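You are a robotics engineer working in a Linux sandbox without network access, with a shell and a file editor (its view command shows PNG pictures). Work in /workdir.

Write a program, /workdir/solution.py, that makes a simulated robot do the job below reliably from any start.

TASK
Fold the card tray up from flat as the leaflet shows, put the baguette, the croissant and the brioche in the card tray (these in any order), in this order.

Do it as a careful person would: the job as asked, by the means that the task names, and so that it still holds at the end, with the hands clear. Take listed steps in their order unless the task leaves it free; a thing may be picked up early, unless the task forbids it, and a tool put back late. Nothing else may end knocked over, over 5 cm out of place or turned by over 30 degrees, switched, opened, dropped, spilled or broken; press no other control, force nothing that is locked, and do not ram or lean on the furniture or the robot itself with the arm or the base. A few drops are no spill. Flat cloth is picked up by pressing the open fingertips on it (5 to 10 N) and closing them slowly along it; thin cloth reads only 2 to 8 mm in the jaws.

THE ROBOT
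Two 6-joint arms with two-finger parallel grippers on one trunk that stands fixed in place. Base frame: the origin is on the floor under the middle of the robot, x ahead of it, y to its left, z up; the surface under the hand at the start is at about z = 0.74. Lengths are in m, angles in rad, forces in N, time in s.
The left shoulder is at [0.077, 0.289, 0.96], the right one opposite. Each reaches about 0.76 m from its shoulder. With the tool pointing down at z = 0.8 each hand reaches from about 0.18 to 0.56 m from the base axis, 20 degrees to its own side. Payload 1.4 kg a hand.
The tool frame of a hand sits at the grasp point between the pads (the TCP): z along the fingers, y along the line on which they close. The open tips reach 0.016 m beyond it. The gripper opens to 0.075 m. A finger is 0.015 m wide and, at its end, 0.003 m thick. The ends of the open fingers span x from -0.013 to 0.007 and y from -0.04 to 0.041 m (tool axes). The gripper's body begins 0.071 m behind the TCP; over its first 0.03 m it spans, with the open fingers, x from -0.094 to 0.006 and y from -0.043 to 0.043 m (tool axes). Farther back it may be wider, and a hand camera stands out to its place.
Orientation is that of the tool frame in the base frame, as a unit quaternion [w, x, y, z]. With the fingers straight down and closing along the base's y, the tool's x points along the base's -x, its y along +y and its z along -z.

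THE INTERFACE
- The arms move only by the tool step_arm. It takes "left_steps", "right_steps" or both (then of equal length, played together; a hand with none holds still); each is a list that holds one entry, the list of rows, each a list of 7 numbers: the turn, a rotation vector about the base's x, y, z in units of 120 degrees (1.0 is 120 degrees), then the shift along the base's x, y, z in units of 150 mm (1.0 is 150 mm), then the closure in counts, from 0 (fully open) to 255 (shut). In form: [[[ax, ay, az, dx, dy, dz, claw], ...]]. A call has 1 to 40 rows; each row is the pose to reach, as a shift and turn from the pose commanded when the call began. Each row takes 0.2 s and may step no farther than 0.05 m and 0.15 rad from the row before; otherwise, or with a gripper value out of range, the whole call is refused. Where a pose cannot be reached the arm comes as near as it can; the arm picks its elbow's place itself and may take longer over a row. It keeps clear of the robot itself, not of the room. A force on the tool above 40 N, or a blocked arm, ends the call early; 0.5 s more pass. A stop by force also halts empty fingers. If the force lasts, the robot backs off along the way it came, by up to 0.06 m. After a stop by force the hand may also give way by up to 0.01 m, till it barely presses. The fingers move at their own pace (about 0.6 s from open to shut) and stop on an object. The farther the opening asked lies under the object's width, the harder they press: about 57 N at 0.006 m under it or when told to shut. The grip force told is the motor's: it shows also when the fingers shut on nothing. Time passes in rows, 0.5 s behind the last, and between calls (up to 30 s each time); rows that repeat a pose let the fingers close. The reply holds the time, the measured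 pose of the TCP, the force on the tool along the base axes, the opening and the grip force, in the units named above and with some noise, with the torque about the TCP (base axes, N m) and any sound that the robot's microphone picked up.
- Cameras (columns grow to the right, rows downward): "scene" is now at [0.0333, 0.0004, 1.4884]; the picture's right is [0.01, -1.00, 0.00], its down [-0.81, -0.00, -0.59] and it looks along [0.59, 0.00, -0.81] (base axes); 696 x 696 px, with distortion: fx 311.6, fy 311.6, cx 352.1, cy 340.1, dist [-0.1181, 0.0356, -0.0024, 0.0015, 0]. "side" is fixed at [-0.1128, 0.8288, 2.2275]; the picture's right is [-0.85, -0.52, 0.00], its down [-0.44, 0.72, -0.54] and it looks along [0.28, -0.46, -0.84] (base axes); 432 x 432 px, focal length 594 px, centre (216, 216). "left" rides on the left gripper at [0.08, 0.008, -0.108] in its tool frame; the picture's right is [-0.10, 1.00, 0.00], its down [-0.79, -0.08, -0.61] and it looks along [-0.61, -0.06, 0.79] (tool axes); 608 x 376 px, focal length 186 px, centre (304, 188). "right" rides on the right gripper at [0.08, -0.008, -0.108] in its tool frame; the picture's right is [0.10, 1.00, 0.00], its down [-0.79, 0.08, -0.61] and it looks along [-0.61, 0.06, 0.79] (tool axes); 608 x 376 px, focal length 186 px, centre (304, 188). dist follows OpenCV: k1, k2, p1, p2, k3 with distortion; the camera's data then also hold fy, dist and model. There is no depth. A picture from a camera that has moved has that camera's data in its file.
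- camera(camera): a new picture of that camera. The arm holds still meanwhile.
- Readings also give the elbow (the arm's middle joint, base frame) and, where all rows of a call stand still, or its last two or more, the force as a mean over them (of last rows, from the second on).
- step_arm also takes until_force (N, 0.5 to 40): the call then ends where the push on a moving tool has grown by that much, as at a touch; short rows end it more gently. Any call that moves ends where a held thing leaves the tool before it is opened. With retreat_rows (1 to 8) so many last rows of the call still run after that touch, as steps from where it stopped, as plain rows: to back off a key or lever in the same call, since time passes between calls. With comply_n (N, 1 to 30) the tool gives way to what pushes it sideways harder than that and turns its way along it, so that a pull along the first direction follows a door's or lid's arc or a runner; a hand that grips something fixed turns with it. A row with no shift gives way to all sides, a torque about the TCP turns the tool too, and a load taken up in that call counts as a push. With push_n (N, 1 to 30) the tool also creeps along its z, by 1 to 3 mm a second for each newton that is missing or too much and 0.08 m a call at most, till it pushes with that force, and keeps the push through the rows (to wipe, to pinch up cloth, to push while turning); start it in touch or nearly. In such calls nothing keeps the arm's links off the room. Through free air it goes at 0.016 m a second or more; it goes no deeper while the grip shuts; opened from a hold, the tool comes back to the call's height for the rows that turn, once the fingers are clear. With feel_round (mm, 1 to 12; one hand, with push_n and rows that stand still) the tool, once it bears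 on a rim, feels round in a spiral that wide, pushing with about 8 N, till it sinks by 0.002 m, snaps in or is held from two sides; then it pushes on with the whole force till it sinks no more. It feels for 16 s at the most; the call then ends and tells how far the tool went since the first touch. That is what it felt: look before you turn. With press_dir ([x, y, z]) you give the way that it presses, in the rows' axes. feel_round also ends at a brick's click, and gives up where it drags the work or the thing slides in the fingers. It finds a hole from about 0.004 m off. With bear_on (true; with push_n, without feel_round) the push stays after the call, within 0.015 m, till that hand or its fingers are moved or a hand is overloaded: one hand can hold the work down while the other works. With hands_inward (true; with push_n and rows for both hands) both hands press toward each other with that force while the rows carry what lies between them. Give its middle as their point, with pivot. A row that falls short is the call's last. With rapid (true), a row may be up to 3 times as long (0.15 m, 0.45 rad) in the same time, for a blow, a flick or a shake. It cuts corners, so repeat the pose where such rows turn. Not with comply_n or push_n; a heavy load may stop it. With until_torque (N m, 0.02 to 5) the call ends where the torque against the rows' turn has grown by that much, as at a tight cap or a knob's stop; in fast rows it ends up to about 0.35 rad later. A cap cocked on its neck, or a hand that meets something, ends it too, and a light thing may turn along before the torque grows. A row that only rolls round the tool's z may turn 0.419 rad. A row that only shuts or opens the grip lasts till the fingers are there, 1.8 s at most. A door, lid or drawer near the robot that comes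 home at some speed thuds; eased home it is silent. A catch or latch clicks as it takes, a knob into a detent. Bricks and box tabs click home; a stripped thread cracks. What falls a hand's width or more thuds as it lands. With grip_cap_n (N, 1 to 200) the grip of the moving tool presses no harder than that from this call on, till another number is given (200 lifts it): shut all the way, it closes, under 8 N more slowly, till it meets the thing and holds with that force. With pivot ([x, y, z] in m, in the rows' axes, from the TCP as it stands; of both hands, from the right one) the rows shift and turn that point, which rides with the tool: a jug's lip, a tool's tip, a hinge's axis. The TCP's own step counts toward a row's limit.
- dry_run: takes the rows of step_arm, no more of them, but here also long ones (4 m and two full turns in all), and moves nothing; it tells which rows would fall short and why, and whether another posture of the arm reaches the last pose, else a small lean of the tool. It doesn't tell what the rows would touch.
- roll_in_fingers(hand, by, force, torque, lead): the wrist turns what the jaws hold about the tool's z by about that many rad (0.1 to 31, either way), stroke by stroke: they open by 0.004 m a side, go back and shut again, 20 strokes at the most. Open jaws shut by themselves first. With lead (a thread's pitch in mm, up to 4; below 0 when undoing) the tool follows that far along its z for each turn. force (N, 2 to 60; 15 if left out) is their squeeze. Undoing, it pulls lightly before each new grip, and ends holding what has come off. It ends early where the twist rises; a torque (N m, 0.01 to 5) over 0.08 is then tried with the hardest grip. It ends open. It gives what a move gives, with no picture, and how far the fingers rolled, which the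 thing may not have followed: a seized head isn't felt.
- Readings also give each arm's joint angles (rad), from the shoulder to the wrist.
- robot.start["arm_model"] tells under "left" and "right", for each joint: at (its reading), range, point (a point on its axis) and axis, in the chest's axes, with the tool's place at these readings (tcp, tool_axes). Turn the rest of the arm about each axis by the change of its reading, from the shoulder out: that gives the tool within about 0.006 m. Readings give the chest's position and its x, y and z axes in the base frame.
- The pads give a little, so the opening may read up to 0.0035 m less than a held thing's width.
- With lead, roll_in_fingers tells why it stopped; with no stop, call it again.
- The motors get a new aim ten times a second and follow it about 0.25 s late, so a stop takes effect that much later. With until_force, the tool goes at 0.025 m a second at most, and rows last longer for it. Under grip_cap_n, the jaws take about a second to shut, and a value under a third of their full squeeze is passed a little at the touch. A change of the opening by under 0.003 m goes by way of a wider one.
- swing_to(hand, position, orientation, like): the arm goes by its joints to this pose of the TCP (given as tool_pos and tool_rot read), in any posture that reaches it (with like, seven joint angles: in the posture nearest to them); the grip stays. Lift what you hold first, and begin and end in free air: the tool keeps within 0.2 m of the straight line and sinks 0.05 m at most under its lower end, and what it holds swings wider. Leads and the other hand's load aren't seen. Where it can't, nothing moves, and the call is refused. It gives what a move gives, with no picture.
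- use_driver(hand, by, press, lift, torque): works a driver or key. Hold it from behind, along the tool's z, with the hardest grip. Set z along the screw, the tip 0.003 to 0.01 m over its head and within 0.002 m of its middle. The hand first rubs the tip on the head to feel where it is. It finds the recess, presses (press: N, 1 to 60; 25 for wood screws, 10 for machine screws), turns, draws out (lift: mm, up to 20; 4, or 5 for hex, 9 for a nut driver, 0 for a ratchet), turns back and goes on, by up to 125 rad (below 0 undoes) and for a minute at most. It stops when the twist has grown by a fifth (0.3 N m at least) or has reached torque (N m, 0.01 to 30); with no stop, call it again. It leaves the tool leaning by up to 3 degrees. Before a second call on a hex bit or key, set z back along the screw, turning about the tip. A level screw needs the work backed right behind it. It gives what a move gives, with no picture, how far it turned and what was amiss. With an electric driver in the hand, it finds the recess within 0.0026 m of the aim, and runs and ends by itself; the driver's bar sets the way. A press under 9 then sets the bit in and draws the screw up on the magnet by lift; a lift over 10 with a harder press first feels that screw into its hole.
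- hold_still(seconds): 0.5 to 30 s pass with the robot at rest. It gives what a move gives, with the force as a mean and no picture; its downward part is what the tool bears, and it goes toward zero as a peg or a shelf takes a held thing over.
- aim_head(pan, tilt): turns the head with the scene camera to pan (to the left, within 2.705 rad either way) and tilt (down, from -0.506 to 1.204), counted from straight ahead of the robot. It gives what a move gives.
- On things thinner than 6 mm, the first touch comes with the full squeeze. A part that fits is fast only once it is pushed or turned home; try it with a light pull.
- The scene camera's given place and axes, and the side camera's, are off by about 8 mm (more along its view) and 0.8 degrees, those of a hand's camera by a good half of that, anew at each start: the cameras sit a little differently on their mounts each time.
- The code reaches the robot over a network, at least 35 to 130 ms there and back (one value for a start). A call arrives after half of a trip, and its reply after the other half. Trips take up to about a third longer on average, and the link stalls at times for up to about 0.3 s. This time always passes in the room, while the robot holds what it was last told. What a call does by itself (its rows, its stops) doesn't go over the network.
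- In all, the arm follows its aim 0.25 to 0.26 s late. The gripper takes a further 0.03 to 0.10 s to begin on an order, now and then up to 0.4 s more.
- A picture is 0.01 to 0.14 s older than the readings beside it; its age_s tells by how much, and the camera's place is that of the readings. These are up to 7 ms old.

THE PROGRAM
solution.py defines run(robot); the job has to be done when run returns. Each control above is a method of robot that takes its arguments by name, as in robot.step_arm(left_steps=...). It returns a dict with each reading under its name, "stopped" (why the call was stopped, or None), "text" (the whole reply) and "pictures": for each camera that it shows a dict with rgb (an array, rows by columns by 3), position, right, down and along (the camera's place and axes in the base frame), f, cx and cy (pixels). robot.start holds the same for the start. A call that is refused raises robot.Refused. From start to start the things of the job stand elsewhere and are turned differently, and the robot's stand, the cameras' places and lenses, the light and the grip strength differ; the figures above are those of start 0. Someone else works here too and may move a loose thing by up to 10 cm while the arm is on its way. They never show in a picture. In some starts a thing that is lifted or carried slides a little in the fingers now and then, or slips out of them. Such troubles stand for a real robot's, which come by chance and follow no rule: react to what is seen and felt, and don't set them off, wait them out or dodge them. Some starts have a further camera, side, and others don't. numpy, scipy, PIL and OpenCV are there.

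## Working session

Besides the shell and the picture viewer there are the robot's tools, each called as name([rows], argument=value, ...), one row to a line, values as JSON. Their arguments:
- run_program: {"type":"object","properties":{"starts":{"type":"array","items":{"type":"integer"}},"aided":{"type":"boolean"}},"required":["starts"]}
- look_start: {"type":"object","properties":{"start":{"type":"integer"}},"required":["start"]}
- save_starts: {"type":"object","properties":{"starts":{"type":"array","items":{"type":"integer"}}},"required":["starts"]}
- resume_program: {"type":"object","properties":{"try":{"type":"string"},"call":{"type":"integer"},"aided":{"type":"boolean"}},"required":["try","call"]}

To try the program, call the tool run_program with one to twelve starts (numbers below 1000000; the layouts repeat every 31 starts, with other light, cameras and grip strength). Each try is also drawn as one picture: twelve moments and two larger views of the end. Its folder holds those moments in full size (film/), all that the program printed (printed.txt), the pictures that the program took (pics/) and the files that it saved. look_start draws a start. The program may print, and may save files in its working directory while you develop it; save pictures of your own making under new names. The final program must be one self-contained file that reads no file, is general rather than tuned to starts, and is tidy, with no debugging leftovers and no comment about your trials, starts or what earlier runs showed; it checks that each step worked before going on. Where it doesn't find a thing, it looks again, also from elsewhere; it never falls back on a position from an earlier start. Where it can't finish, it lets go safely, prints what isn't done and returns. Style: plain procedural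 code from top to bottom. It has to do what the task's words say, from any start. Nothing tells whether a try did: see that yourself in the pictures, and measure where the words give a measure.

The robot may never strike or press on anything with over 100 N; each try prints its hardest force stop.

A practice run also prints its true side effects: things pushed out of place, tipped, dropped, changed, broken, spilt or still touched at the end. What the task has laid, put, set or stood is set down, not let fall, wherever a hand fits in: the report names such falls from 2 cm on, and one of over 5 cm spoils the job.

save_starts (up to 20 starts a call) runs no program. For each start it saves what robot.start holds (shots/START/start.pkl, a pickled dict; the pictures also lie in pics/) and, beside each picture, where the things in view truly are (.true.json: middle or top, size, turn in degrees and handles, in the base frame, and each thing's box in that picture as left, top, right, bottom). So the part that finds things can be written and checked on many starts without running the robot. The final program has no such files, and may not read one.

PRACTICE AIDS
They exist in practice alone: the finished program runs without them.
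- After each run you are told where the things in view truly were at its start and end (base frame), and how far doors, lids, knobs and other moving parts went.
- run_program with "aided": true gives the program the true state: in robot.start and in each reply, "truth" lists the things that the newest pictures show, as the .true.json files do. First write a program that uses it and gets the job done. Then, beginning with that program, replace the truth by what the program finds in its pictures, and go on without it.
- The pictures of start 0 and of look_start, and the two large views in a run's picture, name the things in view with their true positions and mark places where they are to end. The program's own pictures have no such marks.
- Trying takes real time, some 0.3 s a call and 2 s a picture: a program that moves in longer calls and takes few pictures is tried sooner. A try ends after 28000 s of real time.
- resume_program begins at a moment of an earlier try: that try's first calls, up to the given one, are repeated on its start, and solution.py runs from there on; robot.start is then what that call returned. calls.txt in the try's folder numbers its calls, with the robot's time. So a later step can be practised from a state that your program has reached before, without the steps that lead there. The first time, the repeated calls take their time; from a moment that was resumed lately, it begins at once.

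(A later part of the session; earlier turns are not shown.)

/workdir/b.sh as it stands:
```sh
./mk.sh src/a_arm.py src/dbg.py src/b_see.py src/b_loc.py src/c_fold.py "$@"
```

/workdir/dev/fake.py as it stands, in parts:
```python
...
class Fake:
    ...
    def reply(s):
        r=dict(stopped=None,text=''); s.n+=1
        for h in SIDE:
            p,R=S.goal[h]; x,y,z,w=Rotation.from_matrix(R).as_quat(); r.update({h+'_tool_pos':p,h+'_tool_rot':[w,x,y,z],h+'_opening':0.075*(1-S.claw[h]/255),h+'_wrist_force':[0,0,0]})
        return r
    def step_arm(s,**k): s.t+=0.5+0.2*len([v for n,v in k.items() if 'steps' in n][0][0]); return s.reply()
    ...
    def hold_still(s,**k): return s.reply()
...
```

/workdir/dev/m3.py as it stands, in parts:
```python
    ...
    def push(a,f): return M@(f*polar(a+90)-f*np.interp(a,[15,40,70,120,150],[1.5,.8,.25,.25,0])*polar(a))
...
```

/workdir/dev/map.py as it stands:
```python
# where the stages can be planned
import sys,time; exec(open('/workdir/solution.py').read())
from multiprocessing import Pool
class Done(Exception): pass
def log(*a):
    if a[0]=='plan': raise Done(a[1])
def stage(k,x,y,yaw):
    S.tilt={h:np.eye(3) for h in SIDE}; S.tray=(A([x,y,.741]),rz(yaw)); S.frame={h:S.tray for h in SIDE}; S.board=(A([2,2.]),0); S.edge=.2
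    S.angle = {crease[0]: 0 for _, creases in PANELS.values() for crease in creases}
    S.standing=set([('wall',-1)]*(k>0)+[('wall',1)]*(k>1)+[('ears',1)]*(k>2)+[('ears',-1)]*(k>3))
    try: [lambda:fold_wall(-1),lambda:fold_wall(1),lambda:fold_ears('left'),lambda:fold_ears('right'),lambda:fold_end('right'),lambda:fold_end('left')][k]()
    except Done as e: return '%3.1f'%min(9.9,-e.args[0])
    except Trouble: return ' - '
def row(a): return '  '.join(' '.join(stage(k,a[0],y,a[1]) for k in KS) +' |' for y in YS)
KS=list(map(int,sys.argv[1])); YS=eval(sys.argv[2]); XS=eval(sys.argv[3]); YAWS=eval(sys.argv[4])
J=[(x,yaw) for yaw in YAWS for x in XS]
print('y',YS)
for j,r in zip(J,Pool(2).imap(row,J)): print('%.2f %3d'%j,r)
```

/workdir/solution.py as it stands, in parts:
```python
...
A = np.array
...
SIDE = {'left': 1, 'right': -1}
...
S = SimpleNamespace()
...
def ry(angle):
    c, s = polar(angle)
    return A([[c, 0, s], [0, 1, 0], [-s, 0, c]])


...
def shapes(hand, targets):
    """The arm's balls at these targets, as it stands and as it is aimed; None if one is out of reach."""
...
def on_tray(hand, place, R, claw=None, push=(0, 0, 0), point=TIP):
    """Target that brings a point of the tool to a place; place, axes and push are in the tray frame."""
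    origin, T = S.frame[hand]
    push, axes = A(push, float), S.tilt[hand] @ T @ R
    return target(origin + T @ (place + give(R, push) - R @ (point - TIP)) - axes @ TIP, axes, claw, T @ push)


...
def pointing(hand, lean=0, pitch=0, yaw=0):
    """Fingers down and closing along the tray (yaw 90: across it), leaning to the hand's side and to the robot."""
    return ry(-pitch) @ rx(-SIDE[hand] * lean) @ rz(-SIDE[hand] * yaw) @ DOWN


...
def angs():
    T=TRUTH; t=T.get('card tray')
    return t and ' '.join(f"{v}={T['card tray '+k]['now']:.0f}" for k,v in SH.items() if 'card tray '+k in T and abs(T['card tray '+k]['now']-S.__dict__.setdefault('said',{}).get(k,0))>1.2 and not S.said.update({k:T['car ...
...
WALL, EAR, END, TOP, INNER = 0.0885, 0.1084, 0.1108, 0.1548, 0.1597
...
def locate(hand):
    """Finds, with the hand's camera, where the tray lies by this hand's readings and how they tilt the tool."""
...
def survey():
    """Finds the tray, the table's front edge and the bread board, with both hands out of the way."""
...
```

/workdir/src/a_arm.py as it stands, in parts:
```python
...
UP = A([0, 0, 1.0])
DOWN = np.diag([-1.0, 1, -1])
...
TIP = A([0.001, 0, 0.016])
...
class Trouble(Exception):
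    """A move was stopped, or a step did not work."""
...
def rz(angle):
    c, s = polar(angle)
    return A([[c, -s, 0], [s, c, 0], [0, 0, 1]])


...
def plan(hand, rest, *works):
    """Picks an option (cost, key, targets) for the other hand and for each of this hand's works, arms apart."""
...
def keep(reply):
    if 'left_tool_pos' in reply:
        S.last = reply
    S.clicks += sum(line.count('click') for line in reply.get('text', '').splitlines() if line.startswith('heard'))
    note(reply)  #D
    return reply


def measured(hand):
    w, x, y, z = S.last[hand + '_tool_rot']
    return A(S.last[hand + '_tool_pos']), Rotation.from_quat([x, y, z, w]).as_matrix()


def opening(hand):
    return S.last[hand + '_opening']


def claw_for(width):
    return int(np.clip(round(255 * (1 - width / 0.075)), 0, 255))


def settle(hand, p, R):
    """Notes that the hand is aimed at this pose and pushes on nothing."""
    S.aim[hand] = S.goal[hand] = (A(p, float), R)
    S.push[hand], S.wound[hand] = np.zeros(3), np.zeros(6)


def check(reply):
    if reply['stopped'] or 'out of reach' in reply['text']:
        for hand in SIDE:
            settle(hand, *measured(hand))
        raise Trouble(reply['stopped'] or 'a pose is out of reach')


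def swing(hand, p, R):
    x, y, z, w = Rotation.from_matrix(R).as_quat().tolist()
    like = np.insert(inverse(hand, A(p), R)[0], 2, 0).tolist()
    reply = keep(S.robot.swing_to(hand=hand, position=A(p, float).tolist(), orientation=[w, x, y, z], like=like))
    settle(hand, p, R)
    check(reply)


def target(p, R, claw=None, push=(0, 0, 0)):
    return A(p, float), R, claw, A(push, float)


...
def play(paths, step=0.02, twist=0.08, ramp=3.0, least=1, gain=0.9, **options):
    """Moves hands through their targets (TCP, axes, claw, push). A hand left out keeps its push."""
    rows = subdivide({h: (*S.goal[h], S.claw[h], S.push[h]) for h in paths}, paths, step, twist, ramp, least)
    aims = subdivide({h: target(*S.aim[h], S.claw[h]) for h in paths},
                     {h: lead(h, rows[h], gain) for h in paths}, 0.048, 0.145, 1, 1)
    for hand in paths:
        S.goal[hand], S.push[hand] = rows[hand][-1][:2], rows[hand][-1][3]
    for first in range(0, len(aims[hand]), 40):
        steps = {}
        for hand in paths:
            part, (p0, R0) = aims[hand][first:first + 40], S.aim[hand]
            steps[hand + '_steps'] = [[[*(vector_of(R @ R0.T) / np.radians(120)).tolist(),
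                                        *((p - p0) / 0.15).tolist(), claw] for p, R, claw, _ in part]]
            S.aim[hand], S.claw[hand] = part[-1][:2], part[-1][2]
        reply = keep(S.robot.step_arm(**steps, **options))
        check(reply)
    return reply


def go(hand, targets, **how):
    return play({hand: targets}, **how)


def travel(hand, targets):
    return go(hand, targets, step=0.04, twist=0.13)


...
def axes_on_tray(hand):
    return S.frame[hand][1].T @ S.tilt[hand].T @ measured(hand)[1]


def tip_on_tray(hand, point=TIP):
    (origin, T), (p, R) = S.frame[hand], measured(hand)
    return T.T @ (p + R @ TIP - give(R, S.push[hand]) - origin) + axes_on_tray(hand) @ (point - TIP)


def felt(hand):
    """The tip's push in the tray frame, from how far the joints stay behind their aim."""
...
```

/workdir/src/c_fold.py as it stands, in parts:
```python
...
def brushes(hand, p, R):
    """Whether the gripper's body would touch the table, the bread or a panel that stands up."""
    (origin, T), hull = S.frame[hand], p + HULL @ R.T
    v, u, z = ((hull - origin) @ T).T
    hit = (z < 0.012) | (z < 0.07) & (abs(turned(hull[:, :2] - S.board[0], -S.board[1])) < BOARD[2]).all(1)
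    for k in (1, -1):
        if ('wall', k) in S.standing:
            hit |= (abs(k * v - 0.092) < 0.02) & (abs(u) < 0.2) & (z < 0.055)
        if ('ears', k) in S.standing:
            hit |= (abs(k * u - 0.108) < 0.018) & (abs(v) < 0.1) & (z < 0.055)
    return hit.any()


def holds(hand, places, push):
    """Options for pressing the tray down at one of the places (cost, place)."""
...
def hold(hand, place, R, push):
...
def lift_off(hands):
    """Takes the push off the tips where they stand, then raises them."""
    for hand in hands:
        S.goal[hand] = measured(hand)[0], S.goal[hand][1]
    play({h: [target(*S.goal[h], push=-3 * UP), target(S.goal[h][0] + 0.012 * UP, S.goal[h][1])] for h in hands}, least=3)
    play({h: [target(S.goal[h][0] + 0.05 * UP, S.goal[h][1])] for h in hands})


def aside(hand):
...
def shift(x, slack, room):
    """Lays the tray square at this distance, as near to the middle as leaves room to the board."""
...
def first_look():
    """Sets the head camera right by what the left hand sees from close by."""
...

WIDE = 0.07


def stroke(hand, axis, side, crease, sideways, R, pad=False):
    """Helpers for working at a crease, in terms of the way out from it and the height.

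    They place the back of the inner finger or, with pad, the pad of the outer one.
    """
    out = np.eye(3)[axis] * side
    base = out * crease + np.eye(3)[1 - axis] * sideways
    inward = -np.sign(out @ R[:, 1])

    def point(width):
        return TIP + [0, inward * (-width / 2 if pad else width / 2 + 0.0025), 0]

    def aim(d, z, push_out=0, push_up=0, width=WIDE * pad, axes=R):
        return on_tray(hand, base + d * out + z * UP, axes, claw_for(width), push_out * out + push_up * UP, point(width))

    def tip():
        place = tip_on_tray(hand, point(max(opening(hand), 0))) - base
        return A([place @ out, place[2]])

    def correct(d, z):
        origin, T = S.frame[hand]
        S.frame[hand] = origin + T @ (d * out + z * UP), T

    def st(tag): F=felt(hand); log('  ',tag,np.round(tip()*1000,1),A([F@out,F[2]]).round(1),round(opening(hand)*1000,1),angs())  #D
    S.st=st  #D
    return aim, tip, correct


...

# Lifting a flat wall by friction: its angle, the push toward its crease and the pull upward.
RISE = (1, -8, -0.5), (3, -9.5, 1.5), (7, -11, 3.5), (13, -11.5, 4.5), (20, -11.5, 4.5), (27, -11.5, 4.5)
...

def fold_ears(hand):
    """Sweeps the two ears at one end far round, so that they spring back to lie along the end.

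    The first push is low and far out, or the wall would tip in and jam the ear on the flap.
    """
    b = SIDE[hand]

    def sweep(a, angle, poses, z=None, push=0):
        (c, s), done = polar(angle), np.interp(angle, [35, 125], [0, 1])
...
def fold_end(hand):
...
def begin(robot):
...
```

```bash
cd /workdir; cat > dev/pin.py <<'E'
import sys; sys.path.insert(0,'/workdir')
from solution import *
S.tilt={h:np.eye(3) for h in SIDE}; S.standing=set(); S.board=(A([2,2.]),0)
for x,y in ((0.36,0.11),(0.385,0.11),(0.385,0.2),(0.41,0.15),(0.385,0.3)):
  S.frame={h:(A([x,y,0.741]),np.eye(3)) for h in SIDE}
  print('tray',x,y)
  for a in (-1,1):
   for hand,us in (('left',(0.17,0.08,0,-0.08)),('right',(-0.17,-0.08))):
    line=''
    for u in us:
        res=[]
        for lean in (-15,0,15,30,40):
          best=-1
          for th in range(0,71,2):
            Q=ry(-a*th)
            t=on_tray(hand,A([a*WALL,u,0.001])+Q@[0,0,0.015],Q@pointing(hand,lean,0,90))
            if shapes(hand,[t]) is None: break
            best=th
          res.append(best)
        line+=' u%+.2f '%u+' '.join('%2d'%r for r in res)
    print(' a%+d'%a,hand[0],line)
E
python3 dev/pin.py
```

```text
tray 0.36 0.11
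 a-1 l  u+0.17 52 54 54 52 32 u+0.08 46 50 54 54 32 u+0.00 38 46 52 54 32 u-0.08 -1 40 50 54 32
 a-1 r  u-0.17 -1 42 50 54 32 u-0.08 -1 -1 44 54 32
 a+1 l  u+0.17 52 58 56 54 32 u+0.08 52 60 58 54 32 u+0.00 52 60 60 54 32 u-0.08 -1 60 60 54 32
 a+1 r  u-0.17 -1 60 60 54 32 u-0.08 -1 -1 54 54 32
tray 0.385 0.11
 a-1 l  u+0.17 48 48 48 48 32 u+0.08 42 46 50 52 32 u+0.00 34 42 48 54 32 u-0.08 -1 34 44 54 32
 a-1 r  u-0.17 28 38 46 54 32 u-0.08 -1 -1 40 52 32
 a+1 l  u+0.17 52 60 60 54 32 u+0.08 52 60 60 54 32 u+0.00 52 60 60 54 32 u-0.08 -1 -1 60 54 32
 a+1 r  u-0.17 -1 60 60 54 32 u-0.08 -1 -1 60 54 32
tray 0.385 0.2
 a-1 l  u+0.17 52 50 46 -1 -1 u+0.08 48 48 48 48 32 u+0.00 44 46 50 52 32 u-0.08 36 42 48 54 32
 a-1 r  u-0.17 -1 -1 40 52 32 u-0.08 -1 -1 -1 -1 32
 a+1 l  u+0.17 52 60 60 54 -1 u+0.08 52 60 60 54 32 u+0.00 52 60 60 54 32 u-0.08 52 60 60 54 32
 a+1 r  u-0.17 -1 -1 60 54 32 u-0.08 -1 -1 -1 -1 32
tray 0.41 0.15
 a-1 l  u+0.17 46 46 44 42 -1 u+0.08 42 44 46 46 32 u+0.00 34 40 44 48 32 u-0.08 26 34 42 50 32
 a-1 r  u-0.17 18 30 40 50 32 u-0.08 -1 -1 26 42 32
 a+1 l  u+0.17 52 60 60 54 32 u+0.08 52 60 60 54 32 u+0.00 52 60 60 54 32 u-0.08 -1 60 60 54 32
 a+1 r  u-0.17 -1 -1 60 54 32 u-0.08 -1 -1 -1 54 32
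tray 0.385 0.3
 a-1 l  u+0.17 52 -1 -1 -1 -1 u+0.08 52 50 46 -1 -1 u+0.00 50 50 48 46 32 u-0.08 44 48 50 50 32
 a-1 r  u-0.17 -1 -1 -1 -1 32 u-0.08 -1 -1 -1 -1 -1
 a+1 l  u+0.17 52 60 10 -1 -1 u+0.08 52 60 60 32 -1 u+0.00 52 60 60 54 32 u-0.08 52 60 60 54 32
 a+1 r  u-0.17 -1 -1 -1 -1 32 u-0.08 -1 -1 -1 -1 -1
```

```bash
cd /workdir; cp src/c_fold.py dev/c_fold_060.py; python3 - <<'E'
import re
s=open('src/c_fold.py').read()
i=s.index("# Lifting a flat wall by friction"); j=s.index("def fold_ears(hand)")
new='''def at_wall(a, u, lean):
    """Targets for the left hand rolled inward about a long wall's crease; out and up place the inner pad's end."""
    def pose(roll, out, up, width, claw=None, press=0):
        Q = ry(-a * roll)
        return on_tray('left', A([a * WALL, u, 0.001]) + Q @ [a * (out + width / 2), 0, up],
                       Q @ pointing('left', lean, 0, 90), claw, -press * UP)
    def st(tag):  #D
        w=opening('left'); Rm=axes_on_tray('left'); s=np.sign(a*Rm[0,1]); pts=[tip_on_tray('left',TIP+[0,k*s*w/2,0]) for k in (-1,1)]  #D
        log('  ',tag,*['%.0f,%.1f'%((a*p[0]-WALL)*1000,p[2]*1000) for p in pts],'w',round(w*1000,1),'roll',round(np.degrees(np.arctan2(a*Rm[0,2],-Rm[2,2]))),felt('left').round(0),S.last['left_gripper_force'],S.last['right_wrist_force'][2],angs())  #D
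    S.st=st  #D
    return pose


def squeeze(hand, force, rows):
    """Shuts the jaws where the hand stands, keeping its push."""
    go(hand, [target(measured(hand)[0], S.goal[hand][1], 255, S.push[hand])], least=rows, grip_cap_n=force)
    return opening(hand)


def raise_wall(pose, farthest):
    """Pinches a wall between its edge and its crease and rolls it up, till it slides flat between the pads."""
    wide, raised = 0.057, False
    for attempt in range(9):
        tilt = -3 - attempt % 3 * (not raised)
        go('left', [pose(tilt, -0.003, 0.01, wide, claw_for(wide))], least=2)
        go('left', [pose(tilt, -0.003, 0, wide, press=4)], least=3)
        go('left', [pose(tilt, -0.003, 0, wide, press=22)])
        S.st('press')  #D
        width = squeeze('left', 30, 9)
        S.st('shut')  #D
        if width < 0.015 and raised:
            return
        if width > 0.015:
            go('left', [pose(roll, 0, 0, width, press=press) for roll, press in ((8, 22), (20, 22), (35, 16), (farthest, 14))], least=3)
            S.st('rolled')  #D
            raised |= opening('left') > 0.015
            go('left', [pose(farthest, 0, 0, width, press=2)])
            go('left', [pose(farthest - 10, -0.003, 0.005, wide, claw_for(wide))], least=3)
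        else:
            go('left', [pose(0, 0.015, 0.008, 0)])
        S.st('open')  #D
    raise Trouble('a long wall does not come up')


def crease_wall(pose, farthest):
    """Grips a wall by its faces and holds it far over, so that it springs back to upright."""
    go('left', [pose(0, -0.008, 0.01, 0.016, claw_for(0.016))], least=3)
    go('left', [pose(0, -0.001, 0.01, 0.002, 255)], least=6, grip_cap_n=50)
    S.st('grip')  #D
    go('left', [pose(roll, -0.001, 0.01, 0.002, press=2) for roll in np.linspace(10, farthest, 6)])
    S.st('over')  #D
    keep(S.robot.hold_still(seconds=6))
    S.st('held')  #D
    go('left', [pose(roll, -0.001, 0.01, 0.002) for roll in np.linspace(farthest - 10, -3, 5)])
    go('left', [pose(-3, -0.015, 0.012, 0.03, claw_for(0.03))], least=3)
    S.st('open')  #D
    go('left', [pose(0, -0.015, 0.075, 0.03)])
    S.st('up')  #D


def fold_wall(a):
    S.standing.add(('wall', a))
    pinches, grips = [], []
    for u, lean, roll in product((0.09, 0.06, 0.03), (0, 15), (50, 44, 38)):
        pose = at_wall(a, u, lean)
        pinches.append((lean / 30 + (50 - roll) / 12, (u, lean, roll),
                        [pose(0, 0, 0.07, 0.057), pose(-4, 0, 0, 0.057, press=22), pose(roll, 0, 0, 0.04, press=14)]))
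    for u, lean, roll in product((0.09, 0.06, 0.03), (0, 15, 22, 28), range(46, 61, 2)):
        pose = at_wall(a, u, lean)
        grips.append((lean / 200 + (60 - roll) / 5, (u, lean, roll), [pose(0, 0, 0.07, 0), pose(roll, 0, 0.01, 0, press=2)]))
    places = [(u * 5 + abs(v - 0.04) * 5, (v, u)) for u in (-0.05, -0.07, -0.09) for v in (-0.04, 0, 0.04)
              if S.tray[0][0] + v > S.edge + 0.012 + 1.6 * max(S.edge - S.tray[0][0] - a * WALL, 0)]
    held, pinch, grip = plan('left', holds('right', places, (0, 0, -18)), pinches, grips)
    log(pinch, grip)  #D
    aside('left')
    hold('right', *held)
    pose = at_wall(a, *pinch[:2])
    travel('left', [pose(0, -0.003, 0.08, 0.057, claw_for(0.057))])
    locate('left')
    raise_wall(pose, pinch[2])
    go('left', [pose(0, -0.008, 0.01, 0.016, claw_for(0.016))], least=3)
    crease_wall(at_wall(a, *grip[:2]), grip[2])
    S.angle['wall', a] = 85
    aside('left')
    lift_off(['right'])


'''
s=s[:i]+new+s[j:]
s=s.replace("WIDE = 0.07\n\n\n","")
s=s.replace('''def stroke(hand, axis, side, crease, sideways, R, pad=False):
    """Helpers for working at a crease, in terms of the way out from it and the height.

    They place the back of the inner finger or, with pad, the pad of the outer one.
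    """''','''def stroke(hand, axis, side, crease, sideways, R):
    """Helpers that place the back of the inner finger by its way out from a crease and its height."""''')
s=s.replace("inward * (-width / 2 if pad else width / 2 + 0.0025)","inward * (width / 2 + 0.0025)").replace("width=WIDE * pad","width=0")
open('src/c_fold.py','w').write(s)
s=open('src/a_arm.py').read()
s=s.replace('''        reply = keep(S.robot.step_arm(**steps, **options))
        check(reply)
''','''        reply = keep(S.robot.step_arm(**steps, **options))
        if 'left the tool' in (reply['stopped'] or ''):
            for hand in paths:
                settle(hand, *measured(hand))
            break
        check(reply)
''')
open('src/a_arm.py','w').write(s)
E
cat > src/m_a.py <<'E'
def main(robot):
    begin(robot)
    for hand in SIDE: swing(hand, A([0.2, SIDE[hand] * 0.5, 0.92]), rz(SIDE[hand] * 30) @ DOWN)
    survey(); first_look()
    x = max(0.388, S.edge + 0.04)
    shift(max(0.368, S.edge + 0.04), 0.007, 0.018)
    fold_wall(-1); survey(); shift(x, 0.012, 0.018); fold_wall(1); survey()
    #fold_ears('left'); survey(); fold_ears('right'); survey(); fold_end('right'); survey(); fold_end('left'); survey()
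E
./b.sh src/m_a.py && python3 dev/map.py 01 "(0.11,0.15,0.2,0.3)" "(0.368,0.388,0.4)" "(0,)"; grep -n "grip_cap" solution.py
```

```text
y (0.11, 0.15, 0.2, 0.3)
0.37   0  -   -  |   -   -  |   -   -  |   -   -  |
0.39   0  -   -  |   -   -  |   -   -  |   -   -  |
0.40   0  -   -  |   -   -  |   -   -  |   -   -  |
885:    go(hand, [target(measured(hand)[0], S.goal[hand][1], 255, S.push[hand])], least=rows, grip_cap_n=force)
917:    go('left', [pose(0, -0.001, 0.01, 0.002, 255)], least=6, grip_cap_n=50)
1046:    go(hand, [target(p, R, 255, -3 * UP)], least=3, grip_cap_n=10)
1052:    go(hand, [target(p, R, claw_for(0.025))], least=3, grip_cap_n=200)
```

```bash
cd /workdir; cat > dev/t4.py <<'E'
exec(open('/workdir/solution.py').read())
S.tilt={h:np.eye(3) for h in SIDE}; S.tray=(A([0.368,0.11,.741]),rz(0)); S.frame={h:S.tray for h in SIDE}; S.board=(A([2,2.]),0); S.edge=.2
for st in (set(),{('wall',-1)}):
  S.standing=st
  for lean in (0,15):
    pose=at_wall(-1,0.09,lean)
    print([shapes('left',[t]) is not None for t in (pose(0,0,0.07,0.057),pose(-4,0,0,0.057,press=22),pose(44,0,0,0.04,press=14),pose(50,0,0.01,0,press=2))])
E
python3 dev/t4.py
```

```text
[True, True, True, True]
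[True, True, True, True]
[True, False, True, True]
[True, False, True, True]
```

```bash
cd /workdir; sed -i 's/(abs(u) < 0.2) & (z < 0.055)/(abs(u) < 0.2) \& (z < 0.048)/' src/c_fold.py; ./b.sh src/m_a.py && python3 dev/t4.py && python3 dev/map.py 01 "(0.11,0.15,0.2,0.3)" "(0.368,0.388,0.4)" "(0,)"
```

```text
[True, True, True, True]
[True, True, True, True]
[True, True, True, True]
[True, True, True, True]
y (0.11, 0.15, 0.2, 0.3)
0.37   0 0.9 0.2 |  0.9 0.2 |  0.9 0.2 |  1.2 0.4 |
0.39   0 1.3 0.2 |  1.3 0.2 |  1.6 0.2 |  2.1 0.6 |
0.40   0 2.2 0.2 |  2.2 0.2 |  2.0 0.2 |  2.6 0.7 |
```

run_program(starts=[20,1,24], aided=true)

```text
start 20: the program ran to its end; ended at 90 s after 57 calls; force stops 1, the hardest at 40 N; side effects: card tray is still touched; card tray front is still touched; picture: runs/062_start20/film.png
truly, at the start (base frame, m): card tray middle [0.389, 0.123, 0.741], turned -83.0 degrees; baguette middle [0.581, -0.311, 0.77], turned 173.0 degrees; card tray inside top [0.393, 0.123, 0.742], turned -83.0 degrees; croissant middle [0.407, -0.291, 0.771], turned 173.0 degrees; brioche middle [0.499, -0.271, 0.78], turned 173.0 degrees; card tray front wall middle [0.279, 0.109, 0.741], turned to 0.0 degrees (shut 90.0, open 0.0); card tray right front ear middle [0.3, -0.038, 0.741], turned to 0.0 degrees (shut 90.0, open 0.0); wooden bread board middle [0.494, -0.301, 0.746], turned 173.0 degrees; card tray right outer wall middle [0.406, -0.009, 0.741], turned to 0.0 degrees (shut 90.0, open 0.0); card tray right wall top middle [0.409, -0.033, 0.741], turned to 0.0 degrees (shut 90.0, open 0.0); card tray right inner wall middle [0.412, -0.057, 0.741], turned to 0.0 degrees (shut 90.0, open 0.0); card tray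 left front ear middle [0.262, 0.256, 0.741], turned to 0.0 degrees (shut 90.0, open 0.0); card tray left outer wall middle [0.372, 0.255, 0.741], turned to 0.0 degrees (shut 90.0, open 0.0); card tray left wall top middle [0.369, 0.279, 0.741], turned to 0.0 degrees (shut 90.0, open 0.0); card tray back wall middle [0.499, 0.137, 0.741], turned to 0.0 degrees (shut 90.0, open 0.0); card tray right back ear middle [0.516, -0.01, 0.741], turned to 0.0 degrees (shut 90.0, open 0.0)
truly, at the end (base frame, m): card tray middle [0.373, 0.112, 0.741], turned -90.0 degrees; baguette middle [0.581, -0.311, 0.77], turned 173.0 degrees; card tray inside top [0.377, 0.112, 0.742], turned -90.0 degrees; croissant middle [0.407, -0.291, 0.771], turned 173.0 degrees; brioche middle [0.499, -0.271, 0.78], turned 173.0 degrees; card tray right outer wall middle [0.374, -0.021, 0.741], turned to 0.4 degrees (shut 90.0, open 0.0); card tray left front ear middle [0.263, 0.259, 0.741], turned to 0.7 degrees (shut 90.0, open 0.0); card tray right wall top middle [0.374, -0.046, 0.741], turned to 0.4 degrees (shut 90.0, open 0.0); card tray right back ear middle [0.483, -0.036, 0.741], turned to 0.2 degrees (shut 90.0, open 0.0); card tray front wall middle [0.262, 0.111, 0.741], turned to -0.1 degrees (shut 90.0, open 0.0); card tray right inner wall middle [0.374, -0.07, 0.742], turned to -0.0 degrees (shut 90.0, open 0.0); card tray back wall middle [0.483, 0.112, 0.741], turned to 0.2 degrees (shut 90.0, open 0.0); card tray left outer wall middle [0.372, 0.245, 0.741], turned to 0.5 degrees (shut 90.0, open 0.0); card tray left wall top middle [0.372, 0.269, 0.741], turned to 0.1 degrees (shut 90.0, open 0.0); card tray right front ear middle [0.265, -0.037, 0.742], turned to 1.3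 degrees (shut 90.0, open 0.0); card tray left inner wall middle [0.372, 0.293, 0.742], turned to -0.1 degrees (shut 90.0, open 0.0)
truly, parts that move: card tray front wall turns from 90 (shut) to 0 (open) degrees: 0 at the start, -0.2 to 0 on the way, -0.1 at the end; card tray right front ear turns from 90 (shut) to 0 (open) degrees: 0 at the start, 0 to 1.9 on the way, 1.3 at the end; card tray right outer wall turns from 90 (shut) to 0 (open) degrees: 0 at the start, -0.1 to 0.4 on the way, 0.4 at the end; card tray right wall top turns from 90 (shut) to 0 (open) degrees: 0 at the start, 0 to 0.5 on the way, 0.4 at the end; card tray right inner wall turns from 90 (shut) to 0 (open) degrees: 0 at the start, 0 to 0 on the way, -0 at the end; card tray left front ear turns from 90 (shut) to 0 (open) degrees: 0 at the start, 0 to 2.1 on the way, 0.7 at the end; card tray left outer wall turns from 90 (shut) to 0 (open) degrees: 0 at the start, 0 to 0.9 on the way, 0.5 at the end; card tray left wall top turns from 90 (shut) to 0 (open) degrees: 0 at the start, 0 to 0.3 on the way, 0.1 at the end
TROUBLE stopped in row 1 (left hand): the force on the tool passed its limit at 40 N (the readings are from after the stop); the commanded pose is now the measured one

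start 1: the program ran to its end; ended at 119 s after 69 calls; force stops 1, the hardest at 40 N; side effects: card tray is still touched; picture: runs/062_start1/film.png
truly, at the start (base frame, m): card tray middle [0.413, 0.098, 0.741], turned -84.0 degrees; baguette middle [0.496, -0.276, 0.77], turned -59.0 degrees; card tray inside top [0.417, 0.098, 0.742], turned -84.0 degrees; croissant middle [0.587, -0.426, 0.771], turned -59.0 degrees; brioche middle [0.515, -0.365, 0.78], turned -59.0 degrees; card tray front wall middle [0.303, 0.086, 0.741], turned to 0.0 degrees (shut 90.0, open 0.0); card tray right front ear middle [0.32, -0.061, 0.741], turned to 0.0 degrees (shut 90.0, open 0.0); card tray right outer wall middle [0.427, -0.035, 0.741], turned to 0.0 degrees (shut 90.0, open 0.0); card tray right wall top middle [0.43, -0.059, 0.741], turned to 0.0 degrees (shut 90.0, open 0.0); card tray right inner wall middle [0.432, -0.083, 0.741], turned to 0.0 degrees (shut 90.0, open 0.0); card tray left front ear middle [0.289, 0.233, 0.741], turned to 0.0 degrees (shut 90.0, open 0.0); card tray left outer wall middle [0.4, 0.23, 0.741], turned to 0.0 degrees (shut 90.0, open 0.0); card tray left wall top middle [0.397, 0.254, 0.741], turned to 0.0 degrees (shut 90.0, open 0.0); card tray back wall middle [0.523, 0.109, 0.741], turned to 0.0 degrees (shut 90.0, open 0.0); card tray right back ear middle [0.537, -0.038, 0.741], turned to 0.0 degrees (shut 90.0, open 0.0); card tray left inner wall middle [0.394, 0.278, 0.741], turned to 0.0 degrees (shut 90.0, open 0.0)
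truly, at the end (base frame, m): card tray middle [0.365, 0.114, 0.741], turned -85.0 degrees; baguette middle [0.496, -0.276, 0.77], turned -59.0 degrees; card tray inside top [0.369, 0.114, 0.742], turned -85.0 degrees; croissant middle [0.587, -0.426, 0.771], turned -59.0 degrees; brioche middle [0.515, -0.365, 0.78], turned -59.0 degrees; card tray right outer wall middle [0.376, -0.018, 0.741], turned to 1.0 degrees (shut 90.0, open 0.0); card tray left front ear middle [0.259, 0.254, 0.761], turned to -0.9 degrees (shut 90.0, open 0.0); card tray right wall top middle [0.378, -0.043, 0.742], turned to 0.3 degrees (shut 90.0, open 0.0); card tray right back ear middle [0.486, -0.025, 0.741], turned to 0.2 degrees (shut 90.0, open 0.0); card tray front wall middle [0.272, 0.106, 0.763], turned to 77.1 degrees (shut 90.0, open 0.0); card tray right inner wall middle [0.38, -0.067, 0.742], turned to -0.1 degrees (shut 90.0, open 0.0); card tray left outer wall middle [0.354, 0.247, 0.741], turned to 1.0 degrees (shut 90.0, open 0.0); card tray left wall top middle [0.352, 0.271, 0.742], turned to 0.3 degrees (shut 90.0, open 0.0); card tray back wall middle [0.475, 0.123, 0.741], turned to 0.3 degrees (shut 90.0, open 0.0); card tray left inner wall middle [0.35, 0.295, 0.742], turned to -0.1 degrees (shut 90.0, open 0.0); card tray right front ear middle [0.283, -0.041, 0.761], turned to -0.9 degrees (shut 90.0, open 0.0)
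truly, parts that move: card tray front wall turns from 90 (shut) to 0 (open) degrees: 0 at the start, 0 to 136.5 on the way, 77.1 at the end; card tray right front ear turns from 90 (shut) to 0 (open) degrees: 0 at the start, -0.9 to 0 on the way, -0.9 at the end; card tray right outer wall turns from 90 (shut) to 0 (open) degrees: 0 at the start, -0.1 to 1.1 on the way, 1 at the end; card tray right wall top turns from 90 (shut) to 0 (open) degrees: 0 at the start, 0 to 0.4 on the way, 0.3 at the end; card tray right inner wall turns from 90 (shut) to 0 (open) degrees: 0 at the start, -0.1 to 0 on the way, -0.1 at the end; card tray left front ear turns from 90 (shut) to 0 (open) degrees: 0 at the start, -1 to 0 on the way, -0.9 at the end; card tray left outer wall turns from 90 (shut) to 0 (open) degrees: 0 at the start, -0.1 to 1.1 on the way, 1 at the end; card tray left wall top turns from 90 (shut) to 0 (open) degrees: 0 at the start, 0 to 0.4 on the way, 0.3 at the end
TROUBLE stopped in row 9 (left hand): the force on the tool passed its limit at 40 N (the readings are from after the stop); the commanded pose is now the measured one

start 24: the program ran to its end; ended at 42 s after 28 calls; force stops 0; side effects: none; picture: runs/062_start24/film.png
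truly, at the start (base frame, m): card tray middle [0.517, 0.196, 0.741], turned 70.0 degrees; baguette middle [0.467, -0.244, 0.77], turned -19.0 degrees; card tray inside top [0.513, 0.198, 0.742], turned 70.0 degrees; croissant middle [0.632, -0.301, 0.771], turned -19.0 degrees; brioche middle [0.538, -0.3, 0.78], turned -19.0 degrees; card tray left back ear middle [0.363, 0.095, 0.741], turned to 0.0 degrees (shut 90.0, open 0.0); card tray left wall top middle [0.462, 0.049, 0.741], turned to 0.0 degrees (shut 90.0, open 0.0); card tray left inner wall middle [0.454, 0.026, 0.741], turned to 0.0 degrees (shut 90.0, open 0.0); card tray left outer wall middle [0.471, 0.072, 0.741], turned to 0.0 degrees (shut 90.0, open 0.0); card tray back wall middle [0.413, 0.235, 0.741], turned to 0.0 degrees (shut 90.0, open 0.0); card tray left front ear middle [0.568, 0.02, 0.741], turned to 0.0 degrees (shut 90.0, open 0.0); card tray right back ear middle [0.466, 0.373, 0.741], turned to 0.0 degrees (shut 90.0, open 0.0); card tray front wall middle [0.621, 0.158, 0.741], turned to 0.0 degrees (shut 90.0, open 0.0); card tray right outer wall middle [0.563, 0.321, 0.741], turned to 0.0 degrees (shut 90.0, open 0.0); wooden bread board middle [0.55, -0.273, 0.746], turned -19.0 degrees; card tray right wall top middle [0.572, 0.344, 0.741], turned to 0.0 degrees (shut 90.0, open 0.0)
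truly, at the end (base frame, m): card tray middle [0.389, 0.125, 0.741], turned 88.0 degrees; baguette middle [0.467, -0.244, 0.77], turned -19.0 degrees; card tray inside top [0.385, 0.125, 0.742], turned 88.0 degrees; croissant middle [0.632, -0.301, 0.771], turned -19.0 degrees; brioche middle [0.538, -0.3, 0.78], turned -19.0 degrees; card tray right back ear middle [0.285, 0.278, 0.741], turned to 0.0 degrees (shut 90.0, open 0.0); card tray right inner wall middle [0.396, 0.306, 0.741], turned to -0.0 degrees (shut 90.0, open 0.0); card tray right wall top middle [0.395, 0.282, 0.741], turned to 0.4 degrees (shut 90.0, open 0.0); card tray right outer wall middle [0.394, 0.258, 0.741], turned to -0.0 degrees (shut 90.0, open 0.0); card tray back wall middle [0.278, 0.13, 0.741], turned to 0.1 degrees (shut 90.0, open 0.0); card tray right front ear middle [0.503, 0.269, 0.741], turned to 0.0 degrees (shut 90.0, open 0.0); wooden bread board middle [0.55, -0.273, 0.746], turned -19.0 degrees
truly, parts that move: card tray left back ear turns from 90 (shut) to 0 (open) degrees: 0 at the start, 0 to 0 on the way, 0 at the end; card tray left wall top turns from 90 (shut) to 0 (open) degrees: 0 at the start, 0 to 0 on the way, -0 at the end; card tray left inner wall turns from 90 (shut) to 0 (open) degrees: 0 at the start, 0 to 0 on the way, -0 at the end; card tray left outer wall turns from 90 (shut) to 0 (open) degrees: 0 at the start, 0 to 0 on the way, 0 at the end; card tray back wall turns from 90 (shut) to 0 (open) degrees: 0 at the start, 0 to 0.1 on the way, 0.1 at the end; card tray left front ear turns from 90 (shut) to 0 (open) degrees: 0 at the start, 0 to 0 on the way, 0 at the end; card tray right back ear turns from 90 (shut) to 0 (open) degrees: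 0 at the start, 0 to 0 on the way, 0 at the end; card tray front wall turns from 90 (shut) to 0 (open) degrees: 0 at the start, 0 to 0.1 on the way, 0.1 at the end
TROUBLE the two hands cannot both reach the tray
```

```bash
cd /workdir; for r in runs/062_start{20,1}; do echo == $r; sed -n '/^hold/,$p' $r/log.txt | grep -v "^   fit\|^calib\|^bias" | cut -c1-130 | head -40 ; grep -B2 '^hold' $r/log.txt | grep '^('; done; tail -3 runs/062_start24/log.txt
```

```text
== runs/062_start20
hold [ 38.7 -90.6   0.8] [1.3, -0.9, 18.1]
  locate left [0.3694 0.1122 0.7442] [0.4 0.8 2.7]
   press 4,-0.6 61,-2.5 w 56.9 roll -2 [  1.   1. -23.] 0.0 17.1 
   shut 34,-0.1 42,-0.5 w 7.9 roll -2 [  1.   0. -19.] 5.7 16.0 RFe=2 LFe=2
   open 19,6.1 19,6.1 w 0.0 roll 1 [0. 0. 0.] 2.6 18.2 
   press 5,-0.1 61,-2.8 w 56.2 roll -3 [  1.   0. -25.] 0.2 17.7 
   shut 29,-0.4 42,-1.3 w 12.6 roll -4 [  1.  -0. -18.] 12.6 18.5 LFe=1
   open 19,6.1 19,6.1 w 0.0 roll 1 [0. 0. 1.] 26.9 18.2 
   press 5,-0.0 62,-3.3 w 56.5 roll -3 [  1.   0. -26.] 0.0 17.2 
   shut 41,-0.6 41,-0.6 w 0.0 roll -4 [  1.   0. -19.] 4.4 18.3 
   open 17,7.2 17,7.2 w 0.0 roll 1 [-0.  0. -0.] 0.1 18.2 
   press 4,-0.6 61,-2.6 w 56.9 roll -2 [  1.   1. -23.] 0.2 17.0 
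   shut 32,-0.2 40,-0.6 w 7.9 roll -3 [  1.  -0. -19.] 4.9 18.5 
  NOTE stopped in row 1 (left hand): the force on the tool passed its limit at 40 N (the readings are from after the stop); the co
TROUBLE stopped in row 1 (left hand): the force on the tool passed its limit at 40 N (the readings are from after the stop); the c
== runs/062_start1
hold [ 38.1 -92.4   1.1] [-0.5, -2.8, 18.9]
  locate left [0.3699 0.1093 0.742 ] [0.8 1.9 2.6]
   press 1,1.6 57,-1.6 w 56.4 roll -3 [  1.   1. -25.] 0.0 17.6 
   shut 10,1.6 45,-1.0 w 34.8 roll -4 [ -1.  -1. -18.] 25.8 17.3 F=1
   rolled 7,20.3 24,41.6 w 27.0 roll 52 [ -1.  -0. -17.] 19.8 17.6 F=59
   open 4,8.2 46,46.6 w 57.0 roll 42 [ 1.  0. -2.] 0.0 18.7 F=25
   press 0,1.2 57,-2.0 w 57.0 roll -3 [  1.   1. -24.] 0.1 18.1 
   shut 5,2.9 37,-0.1 w 32.5 roll -5 [ -1.  -1. -20.] 25.7 17.9 F=30
   rolled -2,8.3 -1,9.3 w 1.4 roll 47 [ -2.  -1. -13.] 44.8 16.8 F=136
   open 2,7.7 44,45.3 w 56.6 roll 42 [ 1.  0. -1.] 0.1 18.7 F=69
   press 2,1.1 58,-1.5 w 56.4 roll -3 [  0.  -0. -25.] 0.0 17.6 
   shut 8,0.9 25,-1.1 w 16.7 roll -7 [ -3.  -2. -17.] 19.2 15.7 
   rolled 5,7.9 8,11.6 w 4.9 roll 50 [  0.  -1. -13.] 34.6 16.7 F=132
   open 6,8.0 48,46.9 w 57.1 roll 43 [ 2. -0. -2.] 0.0 17.8 F=74
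   press 1,1.4 57,-1.8 w 57.0 roll -3 [  1.   1. -26.] 0.2 15.6 
   shut 7,0.8 25,-1.3 w 17.9 roll -7 [ -3.  -2. -17.] 25.9 16.1 
   rolled 7,8.1 9,10.4 w 2.9 roll 50 [  1.  -1. -13.] 33.5 17.3 F=135
   open 6,8.0 48,46.6 w 56.8 roll 43 [ 2. -0. -2.] 0.1 17.4 F=77
   press 2,1.1 58,-1.9 w 56.8 roll -3 [  1.   1. -25.] 0.1 15.9 
  NOTE stopped in row 9 (left hand): the force on the tool passed its limit at 40 N (the readings are from after the stop); the co
TROUBLE stopped in row 9 (left hand): the force on the tool passed its limit at 40 N (the readings are from after the stop); the c
shift [0.3863 0.11  ] [-0.0051 -0.0157] 2.302412313287754
    #28  tray [0.389, 0.125, 0.741] 88.0 tilt 0 
TROUBLE the two hands cannot both reach the tray
```

```bash
cd /workdir; python3 - <<'E'
s=open('src/c_fold.py').read()
i=s.index("def raise_wall(pose"); j=s.index("def crease_wall(pose")
new='''def raise_wall(pose, farthest):
    """Pinches a wall between its edge and its crease and rolls it up, till it slides flat between the pads."""
    raised = False
    for attempt in range(8):
        tilt, press = (-2, -3, -1)[attempt % 3], 15 + 3 * (attempt > 2)
        go('left', [pose(tilt, -0.012, 0.01, SPREAD, claw_for(SPREAD))], least=2)
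        go('left', [pose(tilt, -0.012, 0, SPREAD, press=4)], least=3)
        go('left', [pose(tilt, -0.012, 0, SPREAD, press=press)])
        S.st('press')  #D
        width = squeeze('left', 30, 10)
        S.st('shut')  #D
        if width > 0.015:
            go('left', [pose(roll, 0, 0, width, press=push) for roll, push in ((8, press), (20, press), (35, 12), (farthest, 10))], least=3)
            S.st('rolled')  #D
        roll, flat = farthest * (width > 0.015), opening('left') < 0.015
        go('left', [target(measured('left')[0] + 0.002 * UP, S.goal['left'][1])], least=3)
        if flat and raised:
            go('left', [pose(roll, -0.006, 0.012, 0.035, claw_for(0.035)), pose(0, -0.01, 0.01, 0.04, claw_for(0.04))], least=3)
            return
        raised |= not flat
        go('left', [pose(0.8 * roll, -0.008, 0.01, 0.06, claw_for(0.06))], least=3)
        S.st('open')  #D
    raise Trouble('a long wall does not come up')


'''
s=s[:i]+new+s[j:]
s=s.replace("def at_wall(a, u, lean):","SPREAD = 0.071\n\n\ndef at_wall(a, u, lean):")
s=s.replace("""    go('left', [pose(0, -0.008, 0.01, 0.016, claw_for(0.016))], least=3)
    go('left', [pose(0, -0.001, 0.01, 0.002, 255)], least=6, grip_cap_n=50)""","""    go('left', [pose(0, -0.01, 0.01, 0.04, claw_for(0.04))], least=3)
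    S.st('round')  #D
    go('left', [pose(0, -0.001, 0.01, 0.002, 255)], least=8, grip_cap_n=50)""")
s=s.replace("""    go('left', [pose(0, -0.008, 0.01, 0.016, claw_for(0.016))], least=3)
    crease_wall""","    crease_wall")
s=s.replace("[pose(0, 0, 0.07, 0.057), pose(-4, 0, 0, 0.057, press=22), pose(roll, 0, 0, 0.04, press=14)]","[pose(0, -0.012, 0.07, SPREAD), pose(-3, -0.012, 0, SPREAD, press=18), pose(roll, 0, 0, 0.04, press=10)]")
s=s.replace("pose(0, -0.003, 0.08, 0.057, claw_for(0.057))","pose(0, -0.012, 0.08, SPREAD, claw_for(SPREAD))")
s=s.replace("for v in (-0.04, 0, 0.04)\n","for v in (-0.04, 0, 0.04, 0.06)\n").replace("0.012 + 1.6 * max(S.edge","0.012 + 1.3 * max(S.edge")
s=s.replace("felt('left').round(0),S.last['left_gripper_force'],S.last['right_wrist_force'][2]","A(S.last['left_wrist_force']).round(),S.last['left_gripper_force'],S.last['right_wrist_force'][2]")
open('src/c_fold.py','w').write(s)
E
./b.sh src/m_a.py && python3 dev/map.py 01 "(0.11,0.2)" "(0.368,0.388)" "(0,)"
```

```text
y (0.11, 0.2)
0.37   0 0.9 0.2 |  0.9 0.2 |
0.39   0 1.3 0.2 |  1.6 0.2 |
```

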